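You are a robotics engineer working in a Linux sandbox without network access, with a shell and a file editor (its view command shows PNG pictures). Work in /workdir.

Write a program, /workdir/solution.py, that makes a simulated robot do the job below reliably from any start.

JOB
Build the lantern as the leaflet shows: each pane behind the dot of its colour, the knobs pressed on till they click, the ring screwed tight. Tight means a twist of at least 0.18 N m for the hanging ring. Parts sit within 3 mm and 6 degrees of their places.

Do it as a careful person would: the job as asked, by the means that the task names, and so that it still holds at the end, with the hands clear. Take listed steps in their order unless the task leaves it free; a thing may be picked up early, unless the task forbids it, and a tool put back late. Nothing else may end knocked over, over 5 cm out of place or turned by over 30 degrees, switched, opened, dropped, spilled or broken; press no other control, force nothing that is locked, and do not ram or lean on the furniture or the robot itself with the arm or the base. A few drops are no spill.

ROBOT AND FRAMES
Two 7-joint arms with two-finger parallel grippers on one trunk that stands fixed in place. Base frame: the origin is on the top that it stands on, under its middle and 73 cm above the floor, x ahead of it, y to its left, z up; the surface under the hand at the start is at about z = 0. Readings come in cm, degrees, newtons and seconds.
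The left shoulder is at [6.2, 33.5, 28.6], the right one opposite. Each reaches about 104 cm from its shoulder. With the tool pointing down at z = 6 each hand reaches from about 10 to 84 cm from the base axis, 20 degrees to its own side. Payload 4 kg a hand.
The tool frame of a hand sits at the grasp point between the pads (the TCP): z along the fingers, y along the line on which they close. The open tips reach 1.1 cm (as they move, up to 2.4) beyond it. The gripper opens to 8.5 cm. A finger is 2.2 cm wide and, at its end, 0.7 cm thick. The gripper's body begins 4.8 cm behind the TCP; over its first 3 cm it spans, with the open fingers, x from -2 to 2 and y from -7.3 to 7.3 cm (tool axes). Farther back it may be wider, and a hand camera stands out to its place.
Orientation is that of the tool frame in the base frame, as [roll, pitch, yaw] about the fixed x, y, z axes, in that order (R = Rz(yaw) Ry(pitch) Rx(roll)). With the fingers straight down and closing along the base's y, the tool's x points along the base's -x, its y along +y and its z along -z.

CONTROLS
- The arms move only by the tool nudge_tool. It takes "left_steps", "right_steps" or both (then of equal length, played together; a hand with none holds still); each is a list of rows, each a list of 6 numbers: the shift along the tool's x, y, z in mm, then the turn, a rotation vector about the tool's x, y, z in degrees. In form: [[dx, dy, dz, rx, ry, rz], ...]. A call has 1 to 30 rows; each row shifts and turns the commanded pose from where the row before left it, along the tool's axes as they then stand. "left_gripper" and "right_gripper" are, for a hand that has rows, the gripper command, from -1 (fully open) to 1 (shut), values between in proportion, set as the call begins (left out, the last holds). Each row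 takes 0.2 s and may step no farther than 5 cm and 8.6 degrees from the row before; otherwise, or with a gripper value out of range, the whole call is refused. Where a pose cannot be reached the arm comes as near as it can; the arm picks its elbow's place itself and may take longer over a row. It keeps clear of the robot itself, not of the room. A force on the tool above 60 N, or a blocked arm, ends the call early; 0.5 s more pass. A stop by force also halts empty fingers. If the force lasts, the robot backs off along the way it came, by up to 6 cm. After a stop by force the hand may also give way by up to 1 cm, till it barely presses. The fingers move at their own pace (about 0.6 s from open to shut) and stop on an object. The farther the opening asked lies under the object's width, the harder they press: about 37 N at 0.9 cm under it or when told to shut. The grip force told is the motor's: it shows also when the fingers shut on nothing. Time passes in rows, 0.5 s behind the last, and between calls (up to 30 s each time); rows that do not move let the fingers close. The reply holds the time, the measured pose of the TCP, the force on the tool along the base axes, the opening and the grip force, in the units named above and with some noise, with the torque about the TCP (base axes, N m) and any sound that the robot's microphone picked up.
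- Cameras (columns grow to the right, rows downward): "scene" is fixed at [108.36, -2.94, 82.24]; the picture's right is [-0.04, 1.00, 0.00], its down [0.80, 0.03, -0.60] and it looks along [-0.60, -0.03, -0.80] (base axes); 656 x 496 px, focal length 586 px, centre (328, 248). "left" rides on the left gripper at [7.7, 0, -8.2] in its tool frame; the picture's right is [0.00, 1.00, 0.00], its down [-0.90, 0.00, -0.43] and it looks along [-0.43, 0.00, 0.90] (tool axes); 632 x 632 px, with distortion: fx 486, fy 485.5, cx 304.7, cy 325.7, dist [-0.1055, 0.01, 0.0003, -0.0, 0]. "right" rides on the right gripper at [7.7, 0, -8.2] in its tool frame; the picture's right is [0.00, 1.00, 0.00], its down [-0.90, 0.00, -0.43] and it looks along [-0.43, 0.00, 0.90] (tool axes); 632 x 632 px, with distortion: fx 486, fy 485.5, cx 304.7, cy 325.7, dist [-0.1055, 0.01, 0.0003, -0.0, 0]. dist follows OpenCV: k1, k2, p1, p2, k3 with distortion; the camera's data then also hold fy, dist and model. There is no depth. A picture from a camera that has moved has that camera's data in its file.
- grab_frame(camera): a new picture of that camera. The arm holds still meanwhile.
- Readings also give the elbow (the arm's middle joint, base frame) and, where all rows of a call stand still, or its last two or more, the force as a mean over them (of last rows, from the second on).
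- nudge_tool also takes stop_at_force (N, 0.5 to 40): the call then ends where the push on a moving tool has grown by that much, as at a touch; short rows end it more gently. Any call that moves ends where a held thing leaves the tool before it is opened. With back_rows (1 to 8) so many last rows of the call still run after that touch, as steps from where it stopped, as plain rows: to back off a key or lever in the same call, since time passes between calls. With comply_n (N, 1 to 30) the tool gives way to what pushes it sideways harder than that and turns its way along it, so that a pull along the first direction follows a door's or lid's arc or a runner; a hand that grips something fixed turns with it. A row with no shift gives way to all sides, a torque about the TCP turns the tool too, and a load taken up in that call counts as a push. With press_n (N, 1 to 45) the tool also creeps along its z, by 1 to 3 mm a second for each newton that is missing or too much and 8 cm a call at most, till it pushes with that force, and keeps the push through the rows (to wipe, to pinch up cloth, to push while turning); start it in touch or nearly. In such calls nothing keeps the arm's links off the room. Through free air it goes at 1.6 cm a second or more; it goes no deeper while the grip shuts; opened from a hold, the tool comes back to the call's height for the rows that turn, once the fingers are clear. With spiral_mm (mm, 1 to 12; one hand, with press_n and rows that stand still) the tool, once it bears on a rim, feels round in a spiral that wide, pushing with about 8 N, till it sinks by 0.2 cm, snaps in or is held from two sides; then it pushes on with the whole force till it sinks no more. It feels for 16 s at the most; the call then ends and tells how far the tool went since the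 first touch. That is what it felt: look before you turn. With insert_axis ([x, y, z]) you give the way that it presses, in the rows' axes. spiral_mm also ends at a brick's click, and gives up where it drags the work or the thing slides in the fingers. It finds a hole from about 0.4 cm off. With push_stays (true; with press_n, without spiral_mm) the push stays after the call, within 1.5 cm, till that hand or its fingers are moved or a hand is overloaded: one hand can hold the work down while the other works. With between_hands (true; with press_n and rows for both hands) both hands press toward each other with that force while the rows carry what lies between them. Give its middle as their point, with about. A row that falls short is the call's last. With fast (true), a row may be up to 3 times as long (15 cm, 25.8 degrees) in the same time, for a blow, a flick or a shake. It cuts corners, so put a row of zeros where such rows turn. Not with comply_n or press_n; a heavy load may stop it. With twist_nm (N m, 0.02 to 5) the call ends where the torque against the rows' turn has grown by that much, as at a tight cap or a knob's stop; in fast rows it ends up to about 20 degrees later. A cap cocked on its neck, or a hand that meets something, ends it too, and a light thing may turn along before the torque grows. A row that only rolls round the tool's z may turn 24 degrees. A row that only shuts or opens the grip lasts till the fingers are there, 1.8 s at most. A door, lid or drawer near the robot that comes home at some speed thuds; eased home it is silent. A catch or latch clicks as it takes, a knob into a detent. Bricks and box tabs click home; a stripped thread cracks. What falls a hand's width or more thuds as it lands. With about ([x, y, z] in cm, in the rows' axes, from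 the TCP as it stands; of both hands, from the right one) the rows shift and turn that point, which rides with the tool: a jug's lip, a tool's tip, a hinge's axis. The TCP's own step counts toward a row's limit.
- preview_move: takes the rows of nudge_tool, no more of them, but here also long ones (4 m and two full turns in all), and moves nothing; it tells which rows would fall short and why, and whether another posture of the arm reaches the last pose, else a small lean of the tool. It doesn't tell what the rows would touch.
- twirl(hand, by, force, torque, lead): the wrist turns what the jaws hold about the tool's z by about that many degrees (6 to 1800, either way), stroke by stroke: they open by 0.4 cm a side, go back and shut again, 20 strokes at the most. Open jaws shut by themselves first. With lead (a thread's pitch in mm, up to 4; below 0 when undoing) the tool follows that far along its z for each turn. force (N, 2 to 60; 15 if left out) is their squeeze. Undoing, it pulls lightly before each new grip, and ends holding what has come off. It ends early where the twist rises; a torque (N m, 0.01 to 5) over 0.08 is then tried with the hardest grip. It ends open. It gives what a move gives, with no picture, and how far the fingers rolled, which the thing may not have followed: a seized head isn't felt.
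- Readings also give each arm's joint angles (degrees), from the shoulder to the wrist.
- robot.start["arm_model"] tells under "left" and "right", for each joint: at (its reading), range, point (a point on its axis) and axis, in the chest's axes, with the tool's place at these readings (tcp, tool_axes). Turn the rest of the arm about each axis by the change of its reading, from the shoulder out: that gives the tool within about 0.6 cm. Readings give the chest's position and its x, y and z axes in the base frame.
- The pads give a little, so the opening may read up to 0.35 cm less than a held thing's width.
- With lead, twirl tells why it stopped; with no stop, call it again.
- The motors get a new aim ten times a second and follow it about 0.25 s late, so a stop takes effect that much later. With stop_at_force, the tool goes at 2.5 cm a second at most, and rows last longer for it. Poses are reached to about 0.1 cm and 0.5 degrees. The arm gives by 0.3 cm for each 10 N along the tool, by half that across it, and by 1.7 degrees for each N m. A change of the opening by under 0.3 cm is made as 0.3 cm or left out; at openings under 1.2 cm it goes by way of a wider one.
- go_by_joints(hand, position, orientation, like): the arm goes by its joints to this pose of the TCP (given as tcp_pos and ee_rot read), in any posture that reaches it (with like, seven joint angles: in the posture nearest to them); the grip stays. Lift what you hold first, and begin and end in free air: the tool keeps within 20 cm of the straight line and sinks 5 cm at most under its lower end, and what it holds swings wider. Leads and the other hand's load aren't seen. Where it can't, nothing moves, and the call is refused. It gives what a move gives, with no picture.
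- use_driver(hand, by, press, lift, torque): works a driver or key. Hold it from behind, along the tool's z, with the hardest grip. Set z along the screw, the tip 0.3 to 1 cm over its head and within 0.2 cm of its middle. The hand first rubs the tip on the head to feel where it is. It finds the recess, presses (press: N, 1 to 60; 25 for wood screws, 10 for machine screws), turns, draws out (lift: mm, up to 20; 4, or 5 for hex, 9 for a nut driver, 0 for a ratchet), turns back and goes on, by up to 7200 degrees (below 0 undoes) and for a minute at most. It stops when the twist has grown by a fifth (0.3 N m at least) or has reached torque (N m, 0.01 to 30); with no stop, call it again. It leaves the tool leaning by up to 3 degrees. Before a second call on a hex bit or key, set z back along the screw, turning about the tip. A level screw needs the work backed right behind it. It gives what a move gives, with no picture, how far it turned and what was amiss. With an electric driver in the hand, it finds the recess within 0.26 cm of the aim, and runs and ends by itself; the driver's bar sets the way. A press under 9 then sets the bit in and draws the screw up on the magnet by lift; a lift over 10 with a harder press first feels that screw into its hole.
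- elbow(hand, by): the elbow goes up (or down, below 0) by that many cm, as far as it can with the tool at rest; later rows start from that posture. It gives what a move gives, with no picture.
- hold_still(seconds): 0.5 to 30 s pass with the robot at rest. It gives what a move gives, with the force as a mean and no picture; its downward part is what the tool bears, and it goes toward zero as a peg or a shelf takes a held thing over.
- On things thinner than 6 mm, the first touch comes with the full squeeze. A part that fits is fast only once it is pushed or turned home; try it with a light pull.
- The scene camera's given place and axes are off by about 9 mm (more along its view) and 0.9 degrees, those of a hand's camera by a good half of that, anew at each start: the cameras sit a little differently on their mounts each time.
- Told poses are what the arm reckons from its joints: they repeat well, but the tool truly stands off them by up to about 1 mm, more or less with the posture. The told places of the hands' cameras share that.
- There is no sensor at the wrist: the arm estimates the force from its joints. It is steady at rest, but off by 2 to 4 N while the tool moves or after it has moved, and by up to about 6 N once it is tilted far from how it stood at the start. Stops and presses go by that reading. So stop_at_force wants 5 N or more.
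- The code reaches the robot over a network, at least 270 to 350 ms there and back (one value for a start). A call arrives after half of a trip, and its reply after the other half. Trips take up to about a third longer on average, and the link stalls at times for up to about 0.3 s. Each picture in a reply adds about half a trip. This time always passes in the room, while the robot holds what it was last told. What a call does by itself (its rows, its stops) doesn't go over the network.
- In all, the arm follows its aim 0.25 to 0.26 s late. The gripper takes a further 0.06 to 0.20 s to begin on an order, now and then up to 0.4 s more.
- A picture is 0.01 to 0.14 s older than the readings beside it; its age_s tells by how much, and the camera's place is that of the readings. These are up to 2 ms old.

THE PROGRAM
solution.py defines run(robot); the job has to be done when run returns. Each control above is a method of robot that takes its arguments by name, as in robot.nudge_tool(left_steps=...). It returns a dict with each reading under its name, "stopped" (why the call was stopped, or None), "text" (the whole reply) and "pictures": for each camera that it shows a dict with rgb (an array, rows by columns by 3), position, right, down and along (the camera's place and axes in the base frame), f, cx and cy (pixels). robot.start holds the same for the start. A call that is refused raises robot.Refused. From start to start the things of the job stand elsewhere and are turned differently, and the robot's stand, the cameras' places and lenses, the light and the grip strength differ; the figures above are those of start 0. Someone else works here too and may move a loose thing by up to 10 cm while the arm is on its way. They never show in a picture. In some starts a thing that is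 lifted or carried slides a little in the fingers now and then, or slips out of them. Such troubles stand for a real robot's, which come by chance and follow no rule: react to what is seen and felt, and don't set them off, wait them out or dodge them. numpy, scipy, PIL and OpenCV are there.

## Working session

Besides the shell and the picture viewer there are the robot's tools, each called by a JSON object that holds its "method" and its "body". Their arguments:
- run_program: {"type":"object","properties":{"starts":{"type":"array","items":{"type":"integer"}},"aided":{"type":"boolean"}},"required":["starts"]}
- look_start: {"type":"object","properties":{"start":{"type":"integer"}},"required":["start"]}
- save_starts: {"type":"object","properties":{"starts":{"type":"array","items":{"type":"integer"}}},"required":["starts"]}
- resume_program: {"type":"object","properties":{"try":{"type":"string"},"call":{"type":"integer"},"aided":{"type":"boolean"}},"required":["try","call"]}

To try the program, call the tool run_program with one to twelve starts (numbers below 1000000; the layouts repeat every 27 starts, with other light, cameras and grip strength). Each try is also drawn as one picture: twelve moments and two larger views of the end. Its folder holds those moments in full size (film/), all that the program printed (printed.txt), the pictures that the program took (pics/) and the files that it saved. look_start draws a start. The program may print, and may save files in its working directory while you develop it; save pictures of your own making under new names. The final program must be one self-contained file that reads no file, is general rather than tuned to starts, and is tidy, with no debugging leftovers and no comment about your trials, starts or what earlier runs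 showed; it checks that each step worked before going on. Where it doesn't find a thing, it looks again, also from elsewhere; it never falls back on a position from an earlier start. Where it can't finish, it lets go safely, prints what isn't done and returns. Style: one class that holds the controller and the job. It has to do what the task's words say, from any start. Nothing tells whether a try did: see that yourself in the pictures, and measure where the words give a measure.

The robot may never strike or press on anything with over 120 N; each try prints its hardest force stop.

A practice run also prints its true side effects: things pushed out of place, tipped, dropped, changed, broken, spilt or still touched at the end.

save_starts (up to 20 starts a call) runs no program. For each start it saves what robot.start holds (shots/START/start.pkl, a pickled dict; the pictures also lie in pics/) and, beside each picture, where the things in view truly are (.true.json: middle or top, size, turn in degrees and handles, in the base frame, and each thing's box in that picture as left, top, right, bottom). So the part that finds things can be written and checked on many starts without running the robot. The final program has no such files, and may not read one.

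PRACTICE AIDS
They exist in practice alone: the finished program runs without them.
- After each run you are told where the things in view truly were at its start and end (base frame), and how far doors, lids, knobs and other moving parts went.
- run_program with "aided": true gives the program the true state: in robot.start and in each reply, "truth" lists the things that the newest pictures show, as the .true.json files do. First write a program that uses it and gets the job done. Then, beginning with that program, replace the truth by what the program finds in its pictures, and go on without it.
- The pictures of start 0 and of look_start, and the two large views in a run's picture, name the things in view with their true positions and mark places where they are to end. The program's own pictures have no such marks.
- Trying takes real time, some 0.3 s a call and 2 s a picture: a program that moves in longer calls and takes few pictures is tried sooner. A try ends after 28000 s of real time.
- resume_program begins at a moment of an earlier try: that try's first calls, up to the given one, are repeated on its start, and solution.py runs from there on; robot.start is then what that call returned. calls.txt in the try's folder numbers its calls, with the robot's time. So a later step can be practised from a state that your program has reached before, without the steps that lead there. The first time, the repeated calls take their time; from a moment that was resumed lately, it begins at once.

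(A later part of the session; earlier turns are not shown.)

```bash
cd /workdir && sed -n 380,720p src/d_job.py
```

```text
            for thing in self.fitted():
                thing.pose = motion @ thing.pose
        return self.frame.sure

    def find_lantern(self):
        for side in (0, 90, -90, 180):
            if self.track(self.look_round(self.frame.pose[:3, 3] + 10 * Z, 42, 75, (side,)) or [self.look()]):
                return
        raise RuntimeError('the lantern is nowhere to be seen')

    def holding(self):
        return bool(self.load) and self.width > self.load.width - 0.18

    def check_hold(self, view):
        """Measures how the load sits in the fingers, which may have let it slide or swing."""
        part, tool = self.load.part, self.tool
        if not self.holding():
            raise RuntimeError('it has slipped out of the fingers')
        screens = self.screens(part)
        pads = tool @ shift((finger_reach(self.load.width) - 0.8) * Z)
        across, _, along = 0.05 + 0.4 * np.abs(tool[2, :3])
        firm = fit([view], part.kind, part.pose, (0.002, 0.04, 0.002, 0.25, 0.01, 0.5), screens, pads, 0.2)
        slid = fit([view], part.kind, firm[0], (across, 0.02, along, 0.1, 2, 0.3), screens, pads)
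        has_slid = slid[1] > max(firm[1] + 0.1, 0.55) and distance(slid[0], firm[0]) > 0.3
        pose, quality = slid if has_slid else firm
        if quality > 0.3:
            self.load.hold = inverse(tool) @ pose

    # ------------------------------------------------------------ planning

    def closings(self, part, way):
        """The nearly level lines along which the fingers may close on a part."""
        if way.closing is not None:
            lines = [sign * part.pose[:3, :3] @ way.closing for sign in (1, -1)]
        elif stands(part.pose):
            lines = [unit(np.cross(part.pose[:3, 2], heading(yaw))) for yaw in range(0, 360, 15)]
        else:
            lines = [sign * unit(np.cross(part.pose[:3, 2], Z)) for sign in (1, -1)]
        return [line for line in lines if abs(line[2]) < 0.5]

    def lowered(self, part, way, tool):
        """A grasp with the tips kept above the table, or None if the pads then miss the part."""
        lowest = carry(part.pose, part.kind.corners)[:, 2].min()
        tool = raised(tool, max(0.0, lowest + 0.03 - carry(tool, gripper(way.width).tips)[:, 2].min()))
        contacts = carry(inverse(tool) @ part.pose, way.height * Z + np.outer([-0.4, 0.4], way.width * way.closing))
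        on_pads = contacts[:, 2].max() < finger_reach(way.width) - 0.08 and np.abs(contacts[:, 0]).max() < 0.8
        return tool if on_pads else None

    def grasps(self, part):
        """Ways to hold a part as it lies: (cost, grip, tool pose), the plainest first."""
        upright, axis, found = stands(part.pose), part.pose[:3, 2], []
        for rank, way in enumerate(part.kind.grips):
            if way.lying and upright:
                continue
            asides = (0, 0.55, -0.55, 0.7, -0.7) if way.low else (0, 0.4, -0.4, 0.75, -0.75)
            slants = (0, 25, -25) if way.closing is None and not upright else (0,)
            for closing, lean, slant in itertools.product(self.closings(part, way), LEANS, slants):
                at = moved(pose_of(carry(part.pose, way.height * Z), closing, -axis if upright else -Z), 0, slant * axis)
                oddness = 0.5 * rank + abs(lean) / (12 if way.low else 30) + abs(slant) / 12
                for aside, cover in itertools.product(asides, {way.cover} if way.low else {way.cover, 0.25}):
                    tool = at @ turn(Y, lean) @ shift([-aside, 0, cover - finger_reach(way.width)])
                    tool = self.lowered(part, way, tool) if way.low else tool
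                    if tool is not None:
                        found.append((oddness + abs(aside) + 0.5 * (cover < way.cover), way, tool))
        return sorted(found, key=lambda grasp: grasp[0])

    def pick_cost(self, arm, part, way, tool, points):
        """How awkward it is to take a part with the tool at a pose; infinite if that cannot be done."""
        tips = carry(tool, gripper(way.width).tips)
        lowest = carry(part.pose, part.kind.corners)[:, 2].min()
        above = carry(inverse(part.pose), tips)[:, 2] if stands(part.pose) else tips[:, 2] - lowest
        if not way.low and above.min() < 0.05 or headroom(gripper(way.width), tool, self.table.heights) < -0.15:
            return math.inf
        wide = gripper(way.width + 1.6)
        room = min(gap(wide, pose, points) for pose in (tool, backed(tool, 2.5), backed(tool, 5), raised(tool, 4)))
        if room < 0.25 or gap(gripper(way.width + 0.4), tool, carry(part.pose, part.kind.skin)) < 0:
            return math.inf
        cost = max(strain(arm, pose) for pose in (tool, backed(tool, 5), raised(tool, 4)))
        if cost < math.inf:
            shapes = [(wide, np.eye(4)), (part.kind, inverse(tool) @ part.pose)]
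            up = self.way_up(arm, tool, self.lantern_top() + 3, shapes)
            if not up or not self.is_clear([between(*up, share) for share in (0.25, 0.5, 0.75)], shapes, points, 0.8):
                return math.inf
        for old_way, old in part.tried:
            if old_way is way and abs(tool[:3, 1] @ old[:3, 1]) > 0.8:
                cost += 1.0 + 0.7 * (angle(tool[:3, 2], old[:3, 2]) < 10)
        return cost + float(ramp(room, 2.0, 0.0))

    def stances(self, part, hold, way, goal):
        """The poses in which a held part may be put on a goal. The tool leans only so far, and leaves the
        top free for a hand that is to take over."""
        place, lean = self.place_of(goal), angle(hold[2, :3], -Z)
        if not stands(place):
            top_free = lean > 81 and way.height < part.kind.grips[0].height - 0.3
            return [place] if goal.onward is None or top_free else []
        if way.closing is Z or goal.host and lean > (8 if part.kind is RING else 50):
            return []
        if part.kind.symmetry and goal.host is FRAME or part.kind in PANES.values():
            return [place @ turn(Z, yaw) for yaw in range(0, 360, part.kind.symmetry)]
        return [place @ turn(Z, yaw - bearing(hold[1, :3])) for yaw in np.arange(0, 360, 22.5)]

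    def placing(self, arm, part, hold, way, goals):
        """The best of the goals for a held part: (cost, goal, part's pose), or None."""
        points, wide, best = self.obstacles(part), gripper(way.width + 0.7), None
        leeway = 0.12 if self.load else 0.0
        for goal in goals:
            for pose in self.stances(part, hold, way, goal):
                tool = raised(pose, way.early * bool(goal.host)) @ inverse(hold)
                height = headroom(gripper(way.width), tool, self.table.heights)
                if height < -0.3 - leeway:
                    continue
                room = min(gap(wide, at, points) for at in (tool, raised(tool, 2), raised(tool, 5), backed(tool, 3)))
                cost = goal.toll + ramp(room, 1.5, 0.0) + ramp(height, 0.0, -0.3) + ((180 - tilt(tool)) / 70) ** 2
                if room > 0.08 - leeway and cost < (best[0] if best else math.inf):
                    hover = raised(pose @ inverse(hold), self.hover_height(goal))
                    cost += max(strain(arm, at) for at in (tool, hover, backed(tool, 3)))
                    if cost < math.inf and goal.host and part.kind is RING:
                        cost += abs(arm.spin * solve(arm, tool)[6] + WOUND) / 60
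                    if cost < (best[0] if best else math.inf):
                        best = cost, goal, pose
        return best

    def place_of(self, goal):
        """The base-frame pose of a seat in the lantern, or of a spot on the table."""
        if goal.host is None:
            return goal.pose
        host = self.fitted(goal.host)[0]
        return host.pose @ (inverse(host.seat.pose) if host.seat else np.eye(4)) @ goal.pose

    def hover_height(self, goal):
        return max(goal.depth + 2, self.lantern_top() + 1.2 - goal.pose[2, 3]) if goal.host else 5.0

    def plan(self, part, goals, hand):
        """The plainest way for a hand to take a part so that it can be put on one of the goals, or None."""
        arm, points, placings, best = self.arms[hand], self.obstacles(part), {}, None
        for cost, way, tool in self.grasps(part):
            if best and cost > max(best.plain, best.cost - 0.6):
                break
            hold = inverse(tool) @ part.pose
            key = id(way), (hold[:3, 0 if part.kind.symmetry or not stands(goals[0].pose) else 2:].round(1) + 0).tobytes()
            off_axis = part.kind is RING and goals[0].host and abs(hold[0, 3]) > 0.1
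            if placings.get(key, True) is None or off_axis or not self.stances(part, hold, way, goals[0]):
                continue
            plain, cost = cost, cost + self.pick_cost(arm, part, way, tool, points)
            if cost < (best.cost if best else math.inf):
                if key not in placings:
                    placings[key] = self.placing(arm, part, hold, way, goals)
                if placings[key] and cost + placings[key][0] < (best.cost if best else math.inf):
                    best = SimpleNamespace(plain=plain, cost=cost + placings[key][0], hand=hand, way=way, hold=hold,
                                           goals=goals, pose=part.pose)
        return best

    def choose(self, part, seats):
        """A plan that takes a part to a seat, or else to the other hand or onto its foot, or else lays it
        within easier reach; or None. A plan that has failed three times gives way to the next."""
        hands, kind, lies = self.nearest_hands(part.pose[:3, 3]), part.kind, not stands(part.pose)
        options = [(seats, hand) for hand in hands]
        if lies and kind in PASSED_ON:
            options += [(self.meetings(hand, part), hand) for hand in hands]
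        elif kind not in PANES.values():
            options += [(self.free_spots(hand, kind, part.pose, True), hand) for hand in hands]
        if lies:
            options += [(self.free_spots(hand, kind, part.pose, False), hand) for hand in hands]
        poses = [part.pose, part.pose @ UPSIDE_DOWN] if lies and kind in PANES.values() else [part.pose]
        worn_out = len(part.tried) // 3
        for goals, hand in options:
            plans = [plan for part.pose in poses if (plan := goals and self.plan(part, goals, hand))]
            if plans and not worn_out:
                return min(plans, key=lambda plan: plan.cost)
            worn_out -= bool(plans)
        return None

    def meetings(self, giver, part):
        """Goals in free air, best low over bare table, where a hand can hold a part out to the other one."""
        taker, way, points = self.arms[OTHER[giver]], part.kind.grips[0], self.obstacles(part)
        grasp = shift([0, 0, finger_reach(way.width) - way.cover]) @ turn(Y, 180) @ shift(-way.height * Z)
        hand, goals = [(gripper(way.width + 1.6), np.eye(4))], []
        for x, y, z, yaw in itertools.product((35, 47, 59), (-14, 0, 14), (13, 22, 31), (60, 90, 120)):
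            side, point = heading(yaw * np.sign(taker.shoulder[1])), np.array([x, y, z], float)
            pose = pose_of(point, Z, 1.1 * side + Z) @ shift(-way.height * Z)
            giving = pose_of(pose[:3, 3], pose[:3, 0], -pose[:3, 1])
            toll, spin = min((strain(taker, pose @ turn(Z, spin) @ inverse(grasp)), spin) for spin in (0, 180))
            onward = grasp @ turn(Z, spin)
            tools = [backed(tool, length) for tool in (pose @ inverse(onward), giving) for length in (0, 8)]
            if toll < math.inf and self.is_clear(tools, hand, points, 2.5) and self.is_clear(
                    [pose], [(part.kind, np.eye(4))], points, 2.5):
                toll += strain(taker, backed(tools[0], 5)) + z / 30 + 0.4 * (not self.table.bare[cells(point)])
                ease = min(strain(self.arms[giver], giving @ turn(Z, roll)) for roll in (0, 180))
                goals += [(toll + ease, seat(None, part.kind, pose @ turn(Z, half), toll=toll, onward=onward @ turn(Z, half)))
                          for half in (0, 180)]
        return [goal for cost, goal in sorted(goals, key=lambda found: found[0])[:12] if cost < math.inf]

    def ways_out(self, part):
        """The directions in which a part is free to slide, first those that lead to open table in easy reach."""
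        points, found = self.obstacles(part), []
        for along in map(heading, range(0, 360, 15)):
            path = [moved(part.pose, step * along) for step in np.linspace(0, SHOVE, 5)]
            gaps = [gap(part.kind, pose, points) for pose in path]
            heights = [headroom(part.kind, pose, self.table.heights) for pose in path]
            corners = carry(path[-1], part.kind.corners)
            free = min(gaps) > min(gaps[0] - 0.1, 0.4) and gaps[-1] > 0.4 and min(heights) > heights[0] - 0.25
            if free and self.table.top[cells(corners + 3 * along)].all():
                room = np.linalg.norm(points[:, None, :2] - corners[:, :2], axis=-1).min()
                reach = min(np.linalg.norm((corners.mean(axis=0) - arm.shoulder)[:2]) for arm in self.arms.values())
                found.append((0.2 * abs(reach - 50) - min(room, 7), along))
        return [along for _, along in sorted(found, key=lambda way: way[0])]

    def pushers(self, part, along):
        """The ways to set the shut fingers behind a part and push it: (cost, hand, tool pose)."""
        points, corners, found = self.obstacles(part), carry(part.pose, part.kind.corners), []
        middle = corners.mean(axis=0)
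        start = middle - (1.8 + np.max((middle - corners) @ along)) * along
        for hand, yaw, lean in itertools.product(HANDS, range(0, 360, 45), (0, 20, -20, 40, -40)):
            tool = backed(pose_of(start, heading(bearing(along) + yaw), -Z) @ turn(Y, lean), finger_reach(0))
            tool = raised(tool, corners[:, 2].min() + 0.12 - carry(tool, gripper(0).tips)[:, 2].min())
            path = [moved(tool, step * along) for step in np.linspace(0, SHOVE + 1.8, 4)]
            if min(gap(gripper(0), pose, points) for pose in path) > 0.3:
                cost = self.pick_cost(self.arms[hand], part, FINGER_TIP, tool, points) + strain(self.arms[hand], path[-1])
                found.append((cost + abs(lean) / 30 + 0.5 * bool(yaw % 180), hand, tool))
        return [pusher for pusher in found if pusher[0] < math.inf]

    def free_spots(self, hand, kind, origin, upright):
        """Goals on bare table within easy reach of a hand: for a part to stand, or to lie as it did at
        its origin, but turned so that the hand can come at it aslant from its top."""
        free, arm, points = self.table.bare.copy(), self.arms[hand], self.obstacles()
        free[cells(points)] = False
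        free[(GRID[..., 0] < 18) | (np.abs(GRID[..., 1]) > 50)] = False
        room = ndimage.distance_transform_edt(free) * CELL
        reach = np.linalg.norm(GRID[..., :2] - arm.shoulder[:2], axis=-1)
        size = np.linalg.norm(np.ptp(kind.corners, axis=0)[:2 if upright else 3]) / 2
        merit = np.minimum(room, size + 7) - 0.2 * np.abs(reach - 52) - 100 * (room < size + 1)
        merit -= 0.05 * np.linalg.norm(GRID - origin[:3, 3], axis=-1)

        def awkwardness(pose):
            top = heading(bearing(pose[:3, 2]))
            tool = pose_of(pose[:3, 3] + 3 * Z, np.cross(Z, top), -top - Z)
            return min(strain(arm, tool) + 3 * ramp(gap(gripper(4), tool, points), 1.5, 0), 3)

        goals = []
        for _ in range(7 if upright else 3):
            point = GRID[np.unravel_index(np.argmax(merit), merit.shape)]
            if merit.max() < -50:
                break
            merit[np.linalg.norm(GRID - point, axis=-1) < 10] = -200
            for pose in [np.eye(4)] if upright else spun(origin, 360, 30):
                corners = carry(pose, kind.corners)
                pose = moved(pose, point - [*corners.mean(axis=0)[:2], corners[:, 2].min()])
                goals.append(seat(None, kind, pose, toll=0.05 * len(goals) if upright else awkwardness(pose)))
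        return goals

    # ------------------------------------------------------------ handling

    def refine(self, part, views):
        """Corrects a loose part's pose from pictures, the last of which has to show it still there."""
        if views:
            pose, quality = fit_at_rest(views, part.kind, part.pose, self.screens(part))
            latest = agreement(views[-1:], part.kind, pose, with_holder(part.kind, pose, self.screens(part)), 0.2)
            if min(quality, latest) < 0.4 or distance(pose, part.pose) > 1.5:
                part.sure = False
                raise RuntimeError('it is not where it was seen before')
            part.pose = nearest_alike(part.kind, pose, part.pose)
        return part.pose

    def take(self, part, plan):
        """Grasps a part after two more looks at it, and lifts it."""
        part.pose, tool = plan.pose, plan.pose @ inverse(plan.hold)
        part.tried.append((plan.way, tool))
        self.use(plan.hand)
        self.jaws(OPEN)
        across = [bearing(sign * tool[:3, 1]) for sign in (1, -1)]
        middle = carry(part.pose, part.kind.corners.mean(axis=0))
        views = self.look_at(middle, 30, (55, 65, 75)[part.tries % 3], across, part)
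        self.travel(backed(self.refine(part, views) @ inverse(plan.hold), 5), width=plan.way.width + 1.6)
        part.origin = self.refine(part, views + [self.look()])
        self.clasp(part, plan.way, part.pose, plan.hold)
        self.move(moved(self.aimed, 3 * (part.pose[:3, 2] if stands(part.pose) else Z)), guarded=True)

    def clasp(self, part, way, pose, hold):
        """Takes hold of a part at a pose, from close by."""
        tool = pose @ inverse(hold)
        self.move(backed(tool, 2.5), guarded=True)
        if trouble := self.grasp(way, tool):
            self.jaws(way.width + 1.6)
            self.move(backed(self.aimed, 3))
            raise RuntimeError(trouble)
        hold = inverse(self.tool) @ pose
        hold[1, 3] -= carry(hold, way.height * Z)[1]
        self.loads[self.hand] = SimpleNamespace(part=part, hold=hold, way=way, width=self.width)

    def grasp(self, way, tool):
        """Brings the fingers round a part and shuts them; returns what went wrong, if anything did."""
        if self.feel(tool) or way.low and self.feel(raised(tool, -0.6), pace=0.1):
            if (tool[:3, 3] - self.tool[:3, 3]) @ tool[:3, 2] > 0.3:
                return 'the fingers met something'
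            self.move(raised(self.aimed, 0.03 + finger_reach(way.width) - finger_reach(self.width)))
        self.jaws(way.width - 1.0)
        return None if max(way.width - 0.5, 0.12) < self.width < way.width + 0.35 else 'the fingers missed it'

    def shove(self, part):
        """Pushes a part that cannot be grasped where it lies a little way, with the shut finger tips."""
        part.sure, part.tried = False, []
        if part.kind.holder and stands(part.pose):
            raise RuntimeError('it cannot be grasped')
        for along in self.ways_out(part):
            if pushers := self.pushers(part, along):
                _, hand, tool = min(pushers, key=lambda pusher: pusher[0])
                self.use(hand)
                self.travel(backed(tool, 2.5), width=0)
                if self.feel(tool, pace=0.25):
                    self.move(raised(self.aimed, 0.15))
                self.feel(moved(self.aimed, (SHOVE + 1.8) * along), 9)
                self.move(moved(self.aimed, 3 * Z - along))
                part.pose = moved(part.pose, SHOVE * along)
                return
        raise RuntimeError('it can neither be grasped nor pushed')

    def release(self, retreat=3):
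        """Opens the fingers a little and draws the hand back."""
        load = self.loads.pop(self.hand)
        load.part.pose = self.tool @ load.hold
        self.jaws(max(load.width + 0.7, 1.3))
        self.move(backed(self.aimed, retreat))

    def best_place(self, goals):
        """The goal that suits the load best, and the load's pose there."""
        best = self.placing(self.arm, self.load.part, self.load.hold, self.load.way, goals)
        if not best:
            raise RuntimeError('no place for it can be reached')
        return best[1:]

    def hand_over(self, goals):
        """Holds the load out in the air, where the other hand takes it by its top."""
        part, giver = self.load.part, self.hand
        goal, pose = self.best_place(goals)
        self.travel(pose @ inverse(self.load.hold))
        self.check_hold(self.look())
        way, pose = part.kind.grips[0], self.tool @ self.load.hold
        self.use(OTHER[giver])
        self.travel(backed(pose @ inverse(goal.onward), 5), width=way.width + 1.6)
        seen, quality = fit([self.look()], part.kind, pose, (0.1, 0.1, 0.1, 1, 1, 1), self.screens(part), reach=0.5)
        self.clasp(part, way, seen if quality > 0.4 else pose, goal.onward)
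```

```bash
cd /workdir && sed -n 720,1030p src/d_job.py
```

```text
        self.clasp(part, way, seen if quality > 0.4 else pose, goal.onward)
        self.use(giver)
        self.release(8)
        self.use(OTHER[giver])

    def set_down(self, goals):
        """Puts the load on a spot of the table."""
        part = self.load.part
        (goal, pose), part.goal = self.best_place(goals), None
        self.travel(raised(pose @ inverse(self.load.hold), goal.depth + 1))
        self.check_hold(self.look())
        tool = pose @ inverse(self.load.hold)
        self.move(raised(tool, goal.depth + 0.3), guarded=True)
        self.slide_on(goal, tool)
        self.release()
        part.pose = pose

    def lookout(self, hover):
        """A pose near one over the lantern from which the camera sees the lantern past the load."""
        poses = [moved(hover, height * Z - back * hover[:3, 0] * [1, 1, 0])
                 for height in (4, 9, 14) for back in (6, 3, 9, 0, -1.5, -3, 1.5)]
        return max([pose for pose in poses if strain(self.arm, pose) < math.inf] + [hover],
                   key=lambda pose: min(self.shown(self.anchor, pose), 0.3))

    def aim(self, goals):
        """Brings the load just over one of the seats; returns the tool's pose on that seat."""
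        part = self.load.part
        for _ in range(4):
            goal, pose = self.best_place(goals)
            part.goal, self.clicked = goal, False
            spin, before = inverse(self.place_of(goal)) @ pose, self.frame.pose
            hover = raised(pose @ inverse(self.load.hold), self.hover_height(goal))
            views = []
            self.travel(self.lookout(hover))
            for height in (goal.depth + 1.0, goal.depth + 0.3):
                views.append(self.look())
                self.check_hold(views[-1])
                if not self.track(views):
                    self.find_lantern()
                    break
                if distance(before, self.frame.pose) > 1.5 or angle(before[:3, 0], self.frame.pose[:3, 0]) > 5:
                    break
                tool = self.place_of(goal) @ spin @ inverse(self.load.hold)
                if len(views) == 1:
                    self.move(raised(tool, self.hover_height(goal)), guarded=True)
                self.move(raised(tool, height), guarded=True)
            else:
                return tool
        raise RuntimeError('the lantern does not stay put')

    def slide_on(self, goal, tool):
        """Lowers the load onto its seat, feeling round if it lands on a rim; returns how far it stays above it."""
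        end = goal.host and self.load.way.early or -0.4
        self.feel(raised(tool, end), pace=0.25 if goal.depth < 5 else 0.45)
        if (self.tool - tool)[2, 3] > min(goal.caught, goal.depth - 0.13) and self.holding():
            self.press(8, spiral_mm=3)
            self.aimed = self.tool
            self.feel(raised(self.aimed, (tool - self.aimed)[2, 3] + end), pace=0.25)
        if not self.holding():
            raise RuntimeError('it has slipped out of the fingers')
        return (self.tool - tool)[2, 3]

    def press(self, force, rows=(STILL,) * 5, **options):
        """Presses straight down with a force while rows play; returns why they stopped early, if they did."""
        return self.play(list(rows), press_n=force, insert_axis=(-self.tool[2, :3]).tolist(), **options)

    def lift_off(self):
        """Takes the hand up from what it has pressed on, which lets it find its commanded pose again."""
        self.play(rows_between(self.tool, raised(self.tool, 5), 2.0))
        self.aimed = self.tool

    # ------------------------------------------------------------ fastening

    def push_home(self, part, forces):
        """Presses on a part's top with the shut finger tips, harder and harder until it clicks; returns
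        how high above its seat they leave it."""
        top, points = carry(part.pose, part.kind.top), self.obstacles(part)
        home = carry(self.place_of(part.goal), part.kind.top)[2]
        options, travel = [], max(0.0, top[2] - home) + 0.4
        for hand, yaw, lean in itertools.product(HANDS, range(0, 360, 30), (0, 10, -10, 20, -20)):
            tool = backed(pose_of(top, heading(yaw), -Z) @ turn(Y, lean), finger_reach(0))
            room = gap(gripper(0), raised(tool, -travel), points)
            if room > 0.1:
                cost = max(strain(self.arms[hand], raised(tool, height)) for height in (0, 6)) + abs(lean) / 15
                swing = angle(tool[:3, 0], self.tool[:3, 0]) / 200 if hand == self.hand else 1.5
                options.append((cost + swing + float(ramp(room, 1.5, 0.0)), hand, tool))
        cost, hand, tool = min(options, key=lambda option: option[0], default=(math.inf, None, None))
        if cost == math.inf:
            raise RuntimeError('its top cannot be reached')
        self.use(hand)
        self.travel(raised(tool, 2), width=0)
        self.feel(raised(tool, -travel), pace=0.25)
        for force in forces:
            self.press_straight(force)
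        height = carry(self.tool, gripper(0).tips)[:, 2].min() - home
        self.lift_off()
        return height

    def press_straight(self, force):
        """Presses down until something clicks. The arm bends under the load, so the hand steps aside from
        whatever pushes it sideways."""
        rows = [STILL] * 4
        for _ in range(5):
            if not self.clicked:
                self.press(force, rows)
                aside = heading(bearing(self.reading[f'{self.hand}_ft_force'])) @ self.tool[:3, :3]
                rows = [(1.5 * aside).tolist() + STILL[3:]] + [STILL] * 3

    def twist_borne(self):
        """Turns the ring on by small steps; returns by how much the torque drops when the jaws let it go."""
        def torque():
            self.call('hold_still', seconds=0.5)
            return self.reading[f'{self.hand}_wrist_torque'][2]

        self.jaws(4.0)
        slack = torque()
        self.jaws(0)
        for _ in range(6):
            self.press(6, rolls(2.5, 2.5))
            if (loaded := torque()) > slack + 0.36:
                break
        self.jaws(4.0)
        return loaded - torque()

    def screw_tight(self):
        """Screws the held ring down, half a turn at a time, until it bears the twist asked for."""
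        load, level = self.loads.pop(self.hand), self.tool[2, 3]
        self.press(6, rolls(WOUND - self.arm.spin * self.joints[6], 6), twist_nm=0.8)
        for _ in range(30):
            if self.arm.spin * self.joints[6] > WOUND - 20:
                level -= 0.05
                self.jaws(4.0)
                self.play([[0, 0, -10 * max(0.0, level - 0.6 - self.tool[2, 3]), 0, 0, 0]] + rolls(-180, 15))
            self.jaws(0)
            if self.width < 0.3:
                self.jaws(4.0)
                self.lift_off()
                raise RuntimeError('it has not caught the thread')
            stopped = self.press(6, rolls(WOUND - self.arm.spin * self.joints[6], 6.5), twist_nm=0.4)
            if stopped and self.twist_borne() > 0.24 and self.twist_borne() > 0.24:
                break
        else:
            self.doubts.append('the ring did not get tight')
        load.part.pose = self.tool @ load.hold
        self.jaws(4.0)
        self.lift_off()

    def sits(self, part, views):
        """Finds a part on or over its seat, if it shows there; tells whether it sits right. It takes more
        than one picture to tell how high it is."""
        self.track(views or [self.look()])
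        place = shift(self.place_of(part.goal)[:3, 3]) @ turn(Z, bearing(part.pose[:3, 0]))
        heights = np.arange(0, part.goal.depth + 0.3, 0.6) if len(views) > 1 else [0]
        slack = (0.3, 0.3, 0.5, 5, 5, 5) if len(views) > 1 else (0.2, 0.2, 0.05, 2, 2, 3)
        pose, quality = max((fit(views, part.kind, raised(place, height), slack, self.screens(part), reach=0.4)
                             for height in heights if views), key=lambda found: found[1], default=(None, 0.0))
        part.sure = quality > 0.35
        if part.sure:
            part.pose = pose
        return part.sure and distance(pose, place) < 0.35 and tilt(pose) < min(6, 30 / part.kind.top[2])

    def inspect(self, part):
        """Looks from several sides whether a part sits on its seat."""
        top = carry(self.place_of(part.goal), part.kind.top)
        return self.sits(part, self.look_round(top, 27, 50, (60, -60), part))

    def secure(self, part, felt_home):
        """Checks a part that was let go on its seat, and presses it home where that is needed."""
        sits = felt_home and self.sits(part, [self.look()]) or self.inspect(part)
        if part.sure and part.kind is KNOB:
            for _ in range(2):
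                if not self.clicked:
                    self.push_home(part, (24, 34, 44))
                    sits = self.clicked or self.inspect(part)
            if sits and not self.clicked:
                self.doubts.append('a knob did not click')
        elif part.sure and not sits and part.kind in (CANDLE, *PANES.values()):
            felt_home = abs(self.push_home(part, (18,))) < 0.2
            sits = self.inspect(part) or felt_home and part.sure and distance(part.pose, self.place_of(part.goal)) < 0.6
        place = self.place_of(part.goal)
        if not sits and part.sure and part.kind in (CANDLE, KNOB, RING) and distance(part.pose, place) < 0.6:
            self.doubts.append(f'the {part.kind.name} may not be quite home')
        elif not sits:
            part.goal = None
            raise RuntimeError('it does not sit right')
        part.seat, part.pose = part.goal, levelled(part.pose, place[2, 3])
        if not part.kind.symmetry:
            part.pose = nearest_alike(part.kind, part.pose, place)

    # ------------------------------------------------------------ the steps

    def deliver(self, part, seats):
        """Takes a part to one of the seats and lets it go there, or moves it so that the next try can;
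        tells whether it was felt to go all the way down."""
        if not part.sure:
            self.search(part)
        plan = len(part.tried) < 6 and self.choose(part, seats)
        if not plan:
            self.shove(part)
            return False
        self.take(part, plan)
        if plan.goals[0].onward is not None:
            self.hand_over(plan.goals)
        elif plan.goals is not seats:
            self.set_down(plan.goals)
            part.tried = []
            return False
        for aside in (0, 0, 0.5, -0.5, 0.9, -0.9) if part.kind in PANES.values() else (0, 0, 0, 0):
            tool = self.aim(seats)
            if aside:
                tool = moved(tool, aside * self.place_of(part.goal)[:3, 0])
                self.move(moved(self.aimed, (tool - self.aimed)[:3, 3] * [1, 1, 0]), guarded=True)
            short = self.slide_on(part.goal, tool)
            if short < part.goal.caught:
                if part.kind is RING:
                    self.screw_tight()
                else:
                    self.release()
                return short < 0.35 or part.kind in (KNOB, RING)
            self.move(raised(self.aimed, 2))
        raise RuntimeError('it does not go onto its seat')

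    def install(self, part, step):
        """One try at fitting a part; one that was last over its seat is looked for there."""
        self.update_floor()
        if not self.frame.sure:
            self.find_lantern()
        felt_home = not part.goal and self.deliver(part, self.seats_for(part, step))
        if part.goal:
            self.secure(part, felt_home)

    def refuges(self, part):
        """Where a held part may be put down: where it came from, in an empty holder or on a free spot."""
        kind, loose = part.kind, [other.pose for other in self.parts if other is not part and other.pose is not None]
        if kind.holder is HOLDER:
            upright = [seat(None, kind, pose, toll=0.3) for pose in self.holders
                       if all(distance(pose, other) > 2 for other in loose)]
        else:
            upright = self.free_spots(self.hand, kind, part.origin, True)
        lying = [] if stands(part.origin) else self.free_spots(self.hand, kind, part.origin, False)
        return [seat(None, kind, part.origin)] + upright + lying

    def lay_aside(self):
        """Lowers the load as it is held until it touches the table at a free spot."""
        part = self.load.part
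        for spot in self.free_spots(self.hand, part.kind, shift(part.pose[:3, 3]) @ turn(X, 90), False):
            tool = moved(self.aimed, (spot.pose - part.pose)[:3, 3] * [1, 1, 0])
            if strain(self.arm, tool) < math.inf:
                return self.travel(tool)

    def let_go(self):
        """Leaves the fingers empty: a part that is still in them is put back, or on a free spot."""
        for hand in list(self.loads):
            self.use(hand)
            part = self.load.part
            for _ in range(2):
                if self.holding():
                    self.attempt(part.kind.name, self.set_down, self.refuges(part))
            if self.holding():
                self.attempt(part.kind.name, self.lay_aside)
                self.feel(raised(self.aimed, -60), pace=1.0)
                part.sure, part.goal = False, None
                self.release()
            elif self.load:
                part.pose, part.sure = self.tool @ self.loads.pop(hand).hold, False
                if part.goal and np.linalg.norm((part.pose - self.place_of(part.goal))[:2, 3]) > 2.5:
                    part.goal = None

    def seats_for(self, part, step):
        taken = [id(other.goal) for other in self.parts if other is not part]
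        return [place for place in SEATS if place.step == step and place.kind is part.kind and id(place) not in taken]

    def turn_of(self, part):
        """The order within a step: parts that lie go first, then the nearest; troublesome ones wait."""
        if part.pose is None:
            return True, part.tries // 3, True, math.inf
        reach = min(np.linalg.norm(arm.shoulder - part.pose[:3, 3]) for arm in self.arms.values())
        return not part.goal, part.tries // 3, stands(part.pose), reach

    def attempt(self, subject, action, *arguments):
        """Carries out an action; tells whether it ran to its end, and prints why if it did not."""
        try:
            action(*arguments)
        except Exception as trouble:
            print(f'{subject}: {trouble}')
            return False
        return True

    def build(self):
        """Fits the parts step by step, as far as that can be done."""
        for step in sorted({place.step for place in SEATS}):
            while waiting := [part for part in self.parts if not part.seat and self.seats_for(part, step)]:
                part = min(waiting, key=self.turn_of)
                part.tries += 1
                if part.tries > ATTEMPTS:
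                    return
                if not self.attempt(part.kind.name, self.install, part, step):
                    self.attempt('letting go', self.let_go)

    def run(self):
        if any(self.attempt('survey', self.survey) for _ in range(3)):
            self.build()
        self.attempt('standing back', self.park)
        missing = [part.kind.name for part in self.parts if not part.seat] if self.parts else ['all parts']
        for doubt in self.doubts:
            print(f'Not sure: {doubt}.')
        print(f'Not fitted: {", ".join(missing)}.' if missing else 'All parts are fitted.')


def run(robot):
    LanternBuilder(robot).run()
```

```bash
cd /workdir && cat src/a_geometry.py src/c_arm.py
```

```text
"""Builds the stained-glass lantern of the leaflet with a two-armed robot.

Every part is described by a few convex pieces. Their outlines are fitted to the pictures of the
hand cameras to find the part on the table, in the fingers and on its seat; the same pieces keep the
hands clear of the room. Lengths are in cm, angles in degrees, poses are 4 x 4 matrices.
"""
import functools
import itertools
import math
from types import SimpleNamespace

import cv2
import numpy as np
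from scipy import ndimage
from scipy.spatial import ConvexHull
from scipy.spatial.transform import Rotation

X, Y, Z = np.eye(3)
HANDS = ('left', 'right')
OTHER = {'left': 'right', 'right': 'left'}


# ---------------------------------------------------------------- poses

def shift(offset):
    pose = np.eye(4)
    pose[:3, 3] = offset
    return pose


def turn(axis, degrees=1.0):
    """Rotation by the vector axis * degrees."""
    pose = np.eye(4)
    pose[:3, :3] = cv2.Rodrigues(np.asarray(axis, float) * math.radians(degrees))[0]
    return pose


def pose_of(origin, y, z):
    """The pose at origin with this z axis and a y axis as near to y as can be."""
    z = unit(z)
    y = unit(y - z * (z @ y))
    pose = shift(origin)
    pose[:3, :3] = np.column_stack([np.cross(y, z), y, z])
    return pose


def moved(pose, offset, rotation=(0, 0, 0)):
    """The pose, shifted and turned about its own origin, both along the base axes."""
    result = turn(rotation) @ pose
    result[:3, 3] = pose[:3, 3] + offset
    return result


def inverse(pose):
    return np.linalg.inv(pose)


def carry(pose, points):
    return np.asarray(points, float) @ pose[:3, :3].T + pose[:3, 3]


def difference(start, goal):
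    """Shift and rotation vector from one pose to another, along the base axes."""
    rotation = np.degrees(cv2.Rodrigues(goal[:3, :3] @ start[:3, :3].T)[0][:, 0])
    return goal[:3, 3] - start[:3, 3], rotation


def distance(a, b):
    return float(np.linalg.norm(a[:3, 3] - b[:3, 3]))


def unit(vector):
    return np.asarray(vector, float) / np.linalg.norm(vector)


def heading(degrees):
    return np.array([math.cos(math.radians(degrees)), math.sin(math.radians(degrees)), 0.0])


def bearing(vector):
    return math.degrees(math.atan2(vector[1], vector[0]))


def angle(a, b):
    return math.degrees(math.acos(np.clip(unit(a) @ unit(b), -1, 1)))


def tilt(pose):
    return angle(pose[:3, 2], Z)


def levelled(pose, height):
    """The pose, set upright at this height."""
    return shift([*pose[:2, 3], height]) @ turn(Z, bearing(pose[:3, 0]))


def between(start, goal, share):
    offset, rotation = difference(start, goal)
    return moved(start, offset * share, rotation * share)


# ---------------------------------------------------------------- shapes

def circle(radius, height, sides=24):
    return np.array([radius * heading(360 * i / sides) + height * Z for i in range(sides)])


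def lathe(*profile, sides=24):
    """A convex solid of revolution from (radius, height) pairs."""
    return np.vstack([circle(radius, height, sides) for radius, height in profile])


def box(xs, ys, zs):
    return np.array(list(itertools.product(xs, ys, zs)), float)


def around(points, count, first=0.0):
    """Copies of a piece, spread evenly round the z axis."""
    return [carry(turn(Z, first + 360 * i / count), points) for i in range(count)]


def hoop(section, count):
    """Convex segments of a ring about z whose cross-section is given as (radius, height) pairs."""
    half = 180 / count
    stretch = 1 + math.radians(half) ** 2 / 3
    return around([r * stretch * heading(a) + h * Z for r, h in section for a in (-half, half)], count)


def solid(pieces):
    """The faces of convex pieces: rows of outward normal and offset, and each piece's first row."""
    faces = [np.unique(ConvexHull(piece).equations.round(4), axis=0) for piece in pieces]
    return np.vstack(faces), np.cumsum([0] + [len(f) for f in faces[:-1]])


def depth_outside(body, points):
    """About how far each point lies outside a solid; below zero within it."""
    faces, firsts = body
    return np.maximum.reduceat(points @ faces[:, :3].T + faces[:, 3], firsts, axis=1).min(axis=1)


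def behind(body, eye, points):
    """Which points a solid hides from the eye."""
    faces, firsts = body
    start = faces[:, :3] @ eye + faces[:, 3]
    rate = (points - eye) @ faces[:, :3].T + 1e-9
    crossing = -start / rate
    enters = np.maximum.reduceat(np.where(rate < 0, crossing, 0), firsts, axis=1)
    leaves = np.minimum.reduceat(np.where(rate > 0, crossing, 0.99), firsts, axis=1)
    return (enters < np.minimum(leaves, 0.99)).any(axis=1)


def skin(pieces, spacing=0.9):
    """Points that cover the surface of convex pieces."""
    points = []
    for piece in pieces:
        for a, b, c in piece[ConvexHull(piece).simplices]:
            n = math.ceil(max(np.linalg.norm([b - a, c - a, c - b], axis=1)) / spacing)
            i, j = np.nonzero(np.add.outer(np.arange(n + 1), np.arange(n + 1)) <= n)
            points.append(a + np.outer(i, b - a) / n + np.outer(j, c - a) / n)
    points = np.vstack(points)
    return points[np.unique(np.round(points / (0.6 * spacing)), axis=0, return_index=True)[1]]


def shape(bulk, spacing=0.9):
    """Something that hides and obstructs, made of convex pieces."""
    return SimpleNamespace(bulk=bulk, corners=np.vstack(bulk), body=solid(bulk), skin=skin(bulk, spacing))


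def model(name, looks, bulk, core, rests, falls=(), opaque=False, holder=None, spacing=0.9, **details):
    """A kind of thing.

    looks: (material, convex piece) pairs whose outline is looked for; bulk: its coarse shape, which
    hides some of that outline if opaque; core: (material, point) pairs that a search tests; rests:
    the poses it may lie in; falls: those it may end in when it drops among other things; holder: the
    shape of what it may stand in.
    """
    ends = np.cumsum([0] + [len(piece) for _, piece in looks])
    return SimpleNamespace(
        name=name, points=np.vstack([piece for _, piece in looks]), core=core, rests=rests, falls=list(falls),
        opaque=opaque, holder=holder, top=np.vstack(bulk)[:, 2].max() * Z,
        pieces=[(material, a, b) for (material, _), a, b in zip(looks, ends, ends[1:])],
        **vars(shape(bulk, spacing)), **details)


def made_of(material, pieces):
    return [(material, np.asarray(piece, float)) for piece in pieces]


def spun(pose, span, step):
    return [turn(Z, yaw) @ pose for yaw in np.arange(0, span, step)]


def on_side(height, slope=0.0):
    """Poses of a thing that lies on its side with its origin at this height."""
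    return spun(shift(height * Z) @ turn(X, 90 + slope), 360, 20)


def along_axis(*heights):
    return [height * Z for height in heights]


def grip(height, closing, width, cover, lying=False, low=False, early=0.0):
    """A way to hold a part.

    height: where on its axis; closing: along which of its axes (None: any way across); width: how wide
    it is there; cover: how far the finger tips pass that point; lying: it only serves for a part that
    lies; low: the tips go down to the table, but no farther; early: how high over its seat the part is let go.
    """
    return SimpleNamespace(height=height, closing=closing, width=width, cover=cover, lying=lying or low, low=low,
                           early=early)


UPRIGHT = [np.eye(4)]
BOARD = 0.8
FLOOR, POST_TOP, COLLAR, EAVES, PIN_TOP = 1.8, 12.6, 13.8, 13.88, 15.2
PIN_CIRCLE, DOT_CIRCLE, GROOVE = 8.1, 7.7, 6.13
COLOURS = ('red', 'gold', 'green', 'blue')
PEG = lathe((0.38, FLOOR), (0.38, 3.3), (0.28, 3.4), sides=12)
PINS = (around(lathe((0.6, 13.4), (0.6, COLLAR), sides=12) + PIN_CIRCLE * X, 4, 45)
        + around(lathe((0.22, COLLAR), (0.22, 15.05), (0.14, PIN_TOP), sides=8) + PIN_CIRCLE * X, 4, 45))
DOTS = list(zip(COLOURS * 2, around(circle(0.63, FLOOR + 0.05, 16) + DOT_CIRCLE * X, 8, 22.5)))
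FRAME = model(
    'frame', DOTS + made_of('gold', PINS + [PEG]),
    [lathe((9.4, 0), (9.4, FLOOR), sides=8)]
    + around(box((5.95, 7.05), (-0.8, 0.8), (FLOOR, POST_TOP)), 8)
    + around(box((5.75, 6.5), (-2.2, 2.2), (FLOOR, FLOOR + 0.6)), 8, 22.5)
    + around(lathe((0.35, FLOOR), (0.35, 13.4), (0.2, PIN_TOP), sides=4) + PIN_CIRCLE * X, 4, 45),
    [(colour, dot.mean(axis=0)) for colour, dot in DOTS] + made_of('gold', around([PIN_CIRCLE, 0, COLLAR], 4, 45)),
    spun(np.eye(4), 180, 3), opaque=True, symmetry=180)

CANDLESTICK = model(
    'candlestick',
    made_of('gold', [lathe((1.9, 0), (1.9, 0.4)), lathe((0.88, 0.4), (0.88, 1.8), (0.55, 2.6)),
                     lathe((0.55, 2.6), (0.85, 3.45), (0.55, 4.3)), lathe((0.55, 4.3), (1.0, 4.8)),
                     lathe((1.9, 4.8), (1.9, 5.2)), lathe((1.33, 5.2), (1.33, 7.5))]),
    [lathe((1.9, 0), (1.9, 0.4), sides=8), lathe((0.85, 0.4), (0.85, 4.8), sides=6),
     lathe((1.9, 4.8), (1.9, 5.2), sides=8), lathe((1.33, 5.2), (1.33, 7.5), sides=8)],
    made_of('gold', [*along_axis(1, 2, 3.5, 5, 6, 7), *circle(1.3, 0.3, 6), *circle(1.3, 5, 6), *circle(0.8, 7, 6)]),
    UPRIGHT + on_side(1.9), symmetry=0,
    grips=[grip(6.85, None, 2.66, 1.2), grip(2.9, None, 1.75, 0.9)])

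PAN = model(
    'drip pan', made_of('steel', hoop([(2.8, 1.1), (2.45, 1.1), (1.42, 0.25)], 20)),
    [lathe((2.8, 0), (2.8, 1.1), sides=10)], made_of('steel', circle(2.1, 0.7, 12)),
    UPRIGHT, symmetry=0, grips=[grip(0.65, None, 5.6, 0.45)])

CANDLE = model(
    'candle', made_of('wax', [lathe((1.0, 0), (1.0, 4.65))]),
    [lathe((1.0, 0), (1.0, 5.0), sides=8)],
    made_of('wax', [*circle(0.5, 1.4, 3), *circle(0.5, 2.5, 3), *circle(0.5, 3.5, 3), *circle(0.5, 4.5, 3)]),
    UPRIGHT + on_side(1.0), holder=shape([lathe((1.6, 0), (1.6, 1.3), sides=8)]), symmetry=0,
    grips=[grip(3.9, None, 2.0, 0.8), grip(2.5, None, 2.0, 0.8)])

HOLDER = shape([box((-2.9, 2.9), (-1.0, 1.0), (0, 2.0))])
SHEET = box((-2.2, 2.2), (-0.15, 0.15), (0, 12))
UPSIDE_DOWN = shift(12 * Z) @ turn(X, 180)
PANES = {colour: model(
    f'{colour} pane'.replace('gold', 'yellow'), made_of(colour, [SHEET]), [SHEET],
    made_of(colour, box((-1.7, 0, 1.7), (0,), (3, 6, 9, 10.5, 11.6))),
    spun(np.eye(4), 180, 10) + on_side(0.15),
    [pose for slope in (-16, -38, -60) for pose in on_side(0.15, slope)]
    + [pose @ turn(Z, 90) for slope in (0, -12) for pose in on_side(2.2, slope)], holder=HOLDER, symmetry=180,
    grips=[grip(11.0, Y, 0.3, 0.8)] + [grip(height, X, 4.4, 0.5, low=True) for height in (6, 3.5, 1.2)]
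    + [grip(1.0, Y, 0.3, 0.8, lying=True), grip(10.9, X, 4.4, 0.8, early=1.2)])
    for colour in COLOURS}

STAR = [shift([4.39, 0, 1.7]) @ turn(Y, 42) @ turn(Z, 45 * i) for i in range(4)]
STARS = [piece for pose in STAR
         for piece in around(carry(pose, [0.85 * X, 0.41 * Y, -0.85 * X, -0.41 * Y]), 8, 22.5)]
STUD = lathe((0.29, 6.2), (0.29, 8.25), (0.2, 8.4), sides=12)
SHELL = [lathe((7.35, 0), (7.35, 0.3), sides=8), lathe((6.1, 0.3), (2.3, 3.4), sides=8),
         lathe((2.6, 3.4), (2.6, 3.8), sides=8)]
ROOF = model(
    'roof', made_of('gold', STARS + [STUD]) + made_of('steel', SHELL + [lathe((1.55, 3.8), (1.55, 6.2))] + around(
        lathe((0.9, 0), (0.9, 0.3), sides=16) + PIN_CIRCLE * X, 4, 45)),
    SHELL + [lathe((1.55, 3.8), (1.55, 6.2), sides=8), lathe((0.3, 6.2), (0.3, 8.4), sides=4)]
    + around(lathe((0.9, 0), (0.9, 0.3), sides=6) + PIN_CIRCLE * X, 4, 45),
    made_of('gold', around([4.39, 0, 1.7], 8, 22.5) + along_axis(7.3))
    + made_of('steel', around([6.3, 0, 0.3], 8, 22.5) + around([8.6, 0, 0.3], 4, 45) + around([7.6, 0, 0.3], 4, 45)),
    spun(np.eye(4), 90, 5), opaque=True, spacing=0.5, symmetry=90, grips=[grip(5.2, None, 3.1, 1.0)])

KNOB = model(
    'knob', made_of('gold', [lathe((0.75, 0), (0.75, 1.2), (0.6, 1.6), (0.33, 1.95), (0.05, 2.15))]),
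    [lathe((0.75, 0), (0.75, 1.3), (0.2, 2.1), sides=6)],
    made_of('gold', [*circle(0.5, 0.3, 4), *circle(0.5, 1.1, 4), *along_axis(1.8)]),
    UPRIGHT + on_side(0.75), symmetry=0,
    grips=[grip(height, None, 1.5, 0.55, early=0.25) for height in (0.95, 1.15)]
    + [grip(1.07, Z, 2.15, 0.55, lying=True)])

TOOTH = [[r, y, 1.0] for r in (1.75, 2.05) for y in (-0.42, 0.42)] + [[1.75, 0, 1.7], [2.05, 0, 1.7]]
CROWN = model(
    'crown', made_of('gold', hoop([(1.65, 0), (2.12, 0), (2.12, 1), (1.65, 1)], 16) + around(TOOTH, 12)),
    hoop([(1.65, 0), (2.0, 0), (2.0, 1.5), (1.65, 1.5)], 8), made_of('gold', circle(1.9, 0.8, 12)),
    spun(np.eye(4), 30, 10), symmetry=0, grips=[grip(0.65, None, 4.24, 0.45)])

HOOD = model(
    'smoke hood', made_of('copper', [lathe((2.6, 0), (2.6, 0.6), (0.35, 1.2))]),
    [lathe((2.6, 0), (2.6, 0.6), (0.4, 1.2), sides=10)], made_of('copper', [*circle(2.1, 0.6, 8), *circle(1, 0.8, 4)]),
    UPRIGHT, symmetry=0, grips=[grip(0.4, None, 5.2, 0.28)])

NUT = (0.88, 0), (0.88, 1.05), (0.45, 1.5)
LOOP = shift(2.7 * Z) @ turn(X, 90)
RING = model(
    'ring', made_of('gold', [lathe(*NUT)] + [
        carry(LOOP, piece) for piece in hoop([(1.2 + x, y) for x, y, _ in circle(0.28, 0, 8)], 12)]),
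    [lathe(*NUT, sides=8), carry(LOOP, lathe((1.46, -0.22), (1.46, 0.22), sides=8))],
    made_of('gold', [*circle(0.5, 0.3, 4), *circle(0.5, 1.0, 4), *carry(LOOP, circle(1.2, 0, 10))]),
    spun(np.eye(4), 180, 20) + on_side(1.06, 11), symmetry=180,
    grips=[grip(3.1, Y, 0.55, 1.0), grip(0.1, None, 1.76, 0.65, lying=True), grip(2.7, X, 2.92, 0.6, low=True)])
PASSED_ON = [RING, *PANES.values()]


def nearest_alike(kind, pose, reference):
    """Of the poses in which a thing looks the same, the one that is turned least from a reference."""
    spin = bearing(reference[:3, 0] @ pose[:3, :3])
    return pose @ turn(Z, kind.symmetry * round(spin / kind.symmetry) if kind.symmetry else spin)


def seat(step, kind, pose, host=None, depth=2.0, caught=0.8, toll=0.0, onward=None):
    """A place for a part: the leaflet's step, what goes there, its pose in the frame, onto what it
    slides, from how high, from which height on it can no longer fall off, and what speaks against it.
    A place in the air has onward: how the part is to sit in the hand that takes it over there."""
    return SimpleNamespace(step=step, kind=kind, pose=pose, host=host, depth=depth, caught=caught, toll=toll,
                           onward=onward)


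SEATS = [
    seat(2, CANDLESTICK, shift(FLOOR * Z), FRAME, 1.6, 0.8),
    seat(3, PAN, shift((FLOOR + 5.25) * Z), CANDLESTICK, 2.25, 1.4),
    seat(4, CANDLE, shift((FLOOR + 6.0) * Z), CANDLESTICK, 1.5, 0.9),
    *[seat(5, PANES[colour], turn(Z, 22.5 + 45 * i) @ shift([GROOVE, 0, FLOOR]) @ turn(Z, 90), FRAME,
           POST_TOP - FLOOR, 7.0) for i, colour in enumerate(COLOURS * 2)],
    seat(6, ROOF, shift(EAVES * Z), FRAME, PIN_TOP - EAVES, 0.65),
    *[seat(7, KNOB, shift(PIN_CIRCLE * heading(45 + 90 * i) + (EAVES + 0.3) * Z), FRAME, 1.05, 0.7) for i in range(4)],
    seat(8, CROWN, shift((EAVES + 3.8) * Z), ROOF, 2.4, 1.4),
    seat(9, HOOD, shift((EAVES + 6.2) * Z), ROOF, 2.2, 1.3),
    seat(10, RING, shift((EAVES + 7.45) * Z), ROOF, 1.0, 1.3)]


# ---------------------------------------------------------------- the arm

WRIST, LINK_RADIUS = 31.0, 6.5
COLUMN = lathe(*[(7.5, height) for height in range(0, 60, 3)], sides=16)
STILL = [0.0] * 6
LOWEST_JOINTS = np.array([-165, -120, -170, 14, -170, 12, -165])
HIGHEST_JOINTS = np.array([165, 120, 170, 141, 170, 113, 165])


def read_arm(start, hand):
    """An arm's joint axes in the base frame, which way its last joint rolls the tool, and points on the
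    columns that carry the arms."""
    told = start['arm_model'][hand]
    chest = pose_of(start['chest position'], *np.array(start['chest axes'], float)[1:])
    points = carry(chest, told['point'])
    return SimpleNamespace(
        at=told['at'], points=points, axes=[unit(chest[:3, :3] @ axis) for axis in told['axis']],
        shoulder=np.array([*points[0, :2], points[1, 2]]), floor=np.zeros(GRID.shape[:2]),
        columns=np.vstack([COLUMN + points[0] * [1, side, 0] for side in (1, -1)]),
        spin=np.sign(np.dot(told['axis'][6], told['tool_axes'][2])),
        tool=chest @ pose_of(told['tcp'], *np.array(told['tool_axes'], float)[1:]))


def forward(arm, joints):
    """The tool's pose at these joint angles, with each joint's axis and a point on it."""
    pose, axes, points = np.eye(4), [], []
    for axis, point, at, joint in zip(arm.axes, arm.points, arm.at, joints):
        axes.append(pose[:3, :3] @ axis)
        points.append(carry(pose, point))
        step = turn(axis, joint - at)
        step[:3, 3] = point - step[:3, :3] @ point
        pose = pose @ step
    return pose @ arm.tool, np.array(axes), np.array(points)


def wrist_from_shoulder(arm, tool):
    return tool[:3, 3] - WRIST * tool[:3, 2] - arm.shoulder


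def spare(joints):
    return np.minimum(joints - LOWEST_JOINTS, HIGHEST_JOINTS - joints)


def links_clear(arm, points):
    """Whether the upper arm and the forearm stay above the arm's floor, given the points of its joints."""
    links = np.vstack([np.linspace(arm.shoulder, points[3], 8)[2:], np.linspace(points[3], points[5], 6)])
    return bool(np.all(links[:, 2] > arm.floor[cells(links)]))


def solve(arm, tool):
    """Joint angles with the elbow up that reach a tool pose, all but the last within limits and with the
    links clear of the room; or None."""
    wrist = wrist_from_shoulder(arm, tool)
    if not 22 < np.linalg.norm(wrist) < 74:
        return None
    joints = np.array([np.sign(arm.axes[0][2]) * bearing(wrist), 30, 0, 80, 0, 70, 0])
    pose, axes, _ = forward(arm, joints)
    joints[6] = bearing(tool[:3, 0] @ pose[:3, :3]) * np.sign(axes[6] @ pose[:3, 2])
    used = [0, 1, 3, 4, 5, 6]
    for _ in range(25):
        pose, axes, points = forward(arm, joints)
        offset, rotation = difference(pose, tool)
        error = np.concatenate([offset, 20 * np.radians(rotation)])
        if np.abs(error).max() < 0.05:
            joints = (joints + 180) % 360 - 180
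            return joints if spare(joints)[:6].min() > 0 and links_clear(arm, points) else None
        slopes = np.hstack([np.cross(axes, pose[:3, 3] - points), 20 * axes])[used]
        step = np.degrees(np.linalg.solve(slopes @ slopes.T + np.eye(6), slopes @ error))
        joints[used] += step * min(1, 30 / np.abs(step).max())
    return None


def strain(arm, tool):
    """How near to its limits the arm comes at a tool pose: 0 when at ease, infinite out of reach."""
    joints = solve(arm, tool) if gap(gripper(OPEN / 2), tool, arm.columns) > 2.5 else None
    if joints is None or spare(joints).min() < 0:
        return math.inf
    return float(np.sum(ramp(spare(joints), 25, 0) ** 2))


def rows_between(start, goal, pace, swing=6.0):
    """Rows for nudge_tool that lead straight from one tool pose to another and come to rest there."""
    offset, rotation = difference(start, goal)
    count = math.ceil(max(np.linalg.norm(offset) / pace, np.linalg.norm(rotation) / swing, 1))
    axes = [between(start, goal, i / count)[:3, :3] for i in range(count)]
    return [(np.concatenate([10 * offset @ a, rotation @ a]) / count).tolist() for a in axes] + [STILL]


def rolls(degrees, step):
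    """Rows for nudge_tool that turn the tool about its own axis and come to rest."""
    count = math.ceil(abs(degrees) / step)
    return [[0.0] * 5 + [float(degrees / count)]] * count + [STILL] * 2


def gap(thing, pose, points):
    """The least distance, up to 3 cm, between a shape at a pose and some points."""
    local = carry(inverse(pose), points)
    near = np.all((local > thing.corners.min(axis=0) - 3) & (local < thing.corners.max(axis=0) + 3), axis=1)
    return float(depth_outside(thing.body, local[near]).min(initial=3.0))


def headroom(thing, pose, heights):
    """How far a shape at a pose stays above a height map."""
    points = carry(pose, np.vstack([thing.skin, thing.corners]))
    return float(np.min(points[:, 2] - heights[cells(points)]))


def backed(tool, length):
    return tool @ shift(-length * Z)


def raised(pose, height):
    return moved(pose, height * Z)


def stands(pose):
    return tilt(pose) < 40
```

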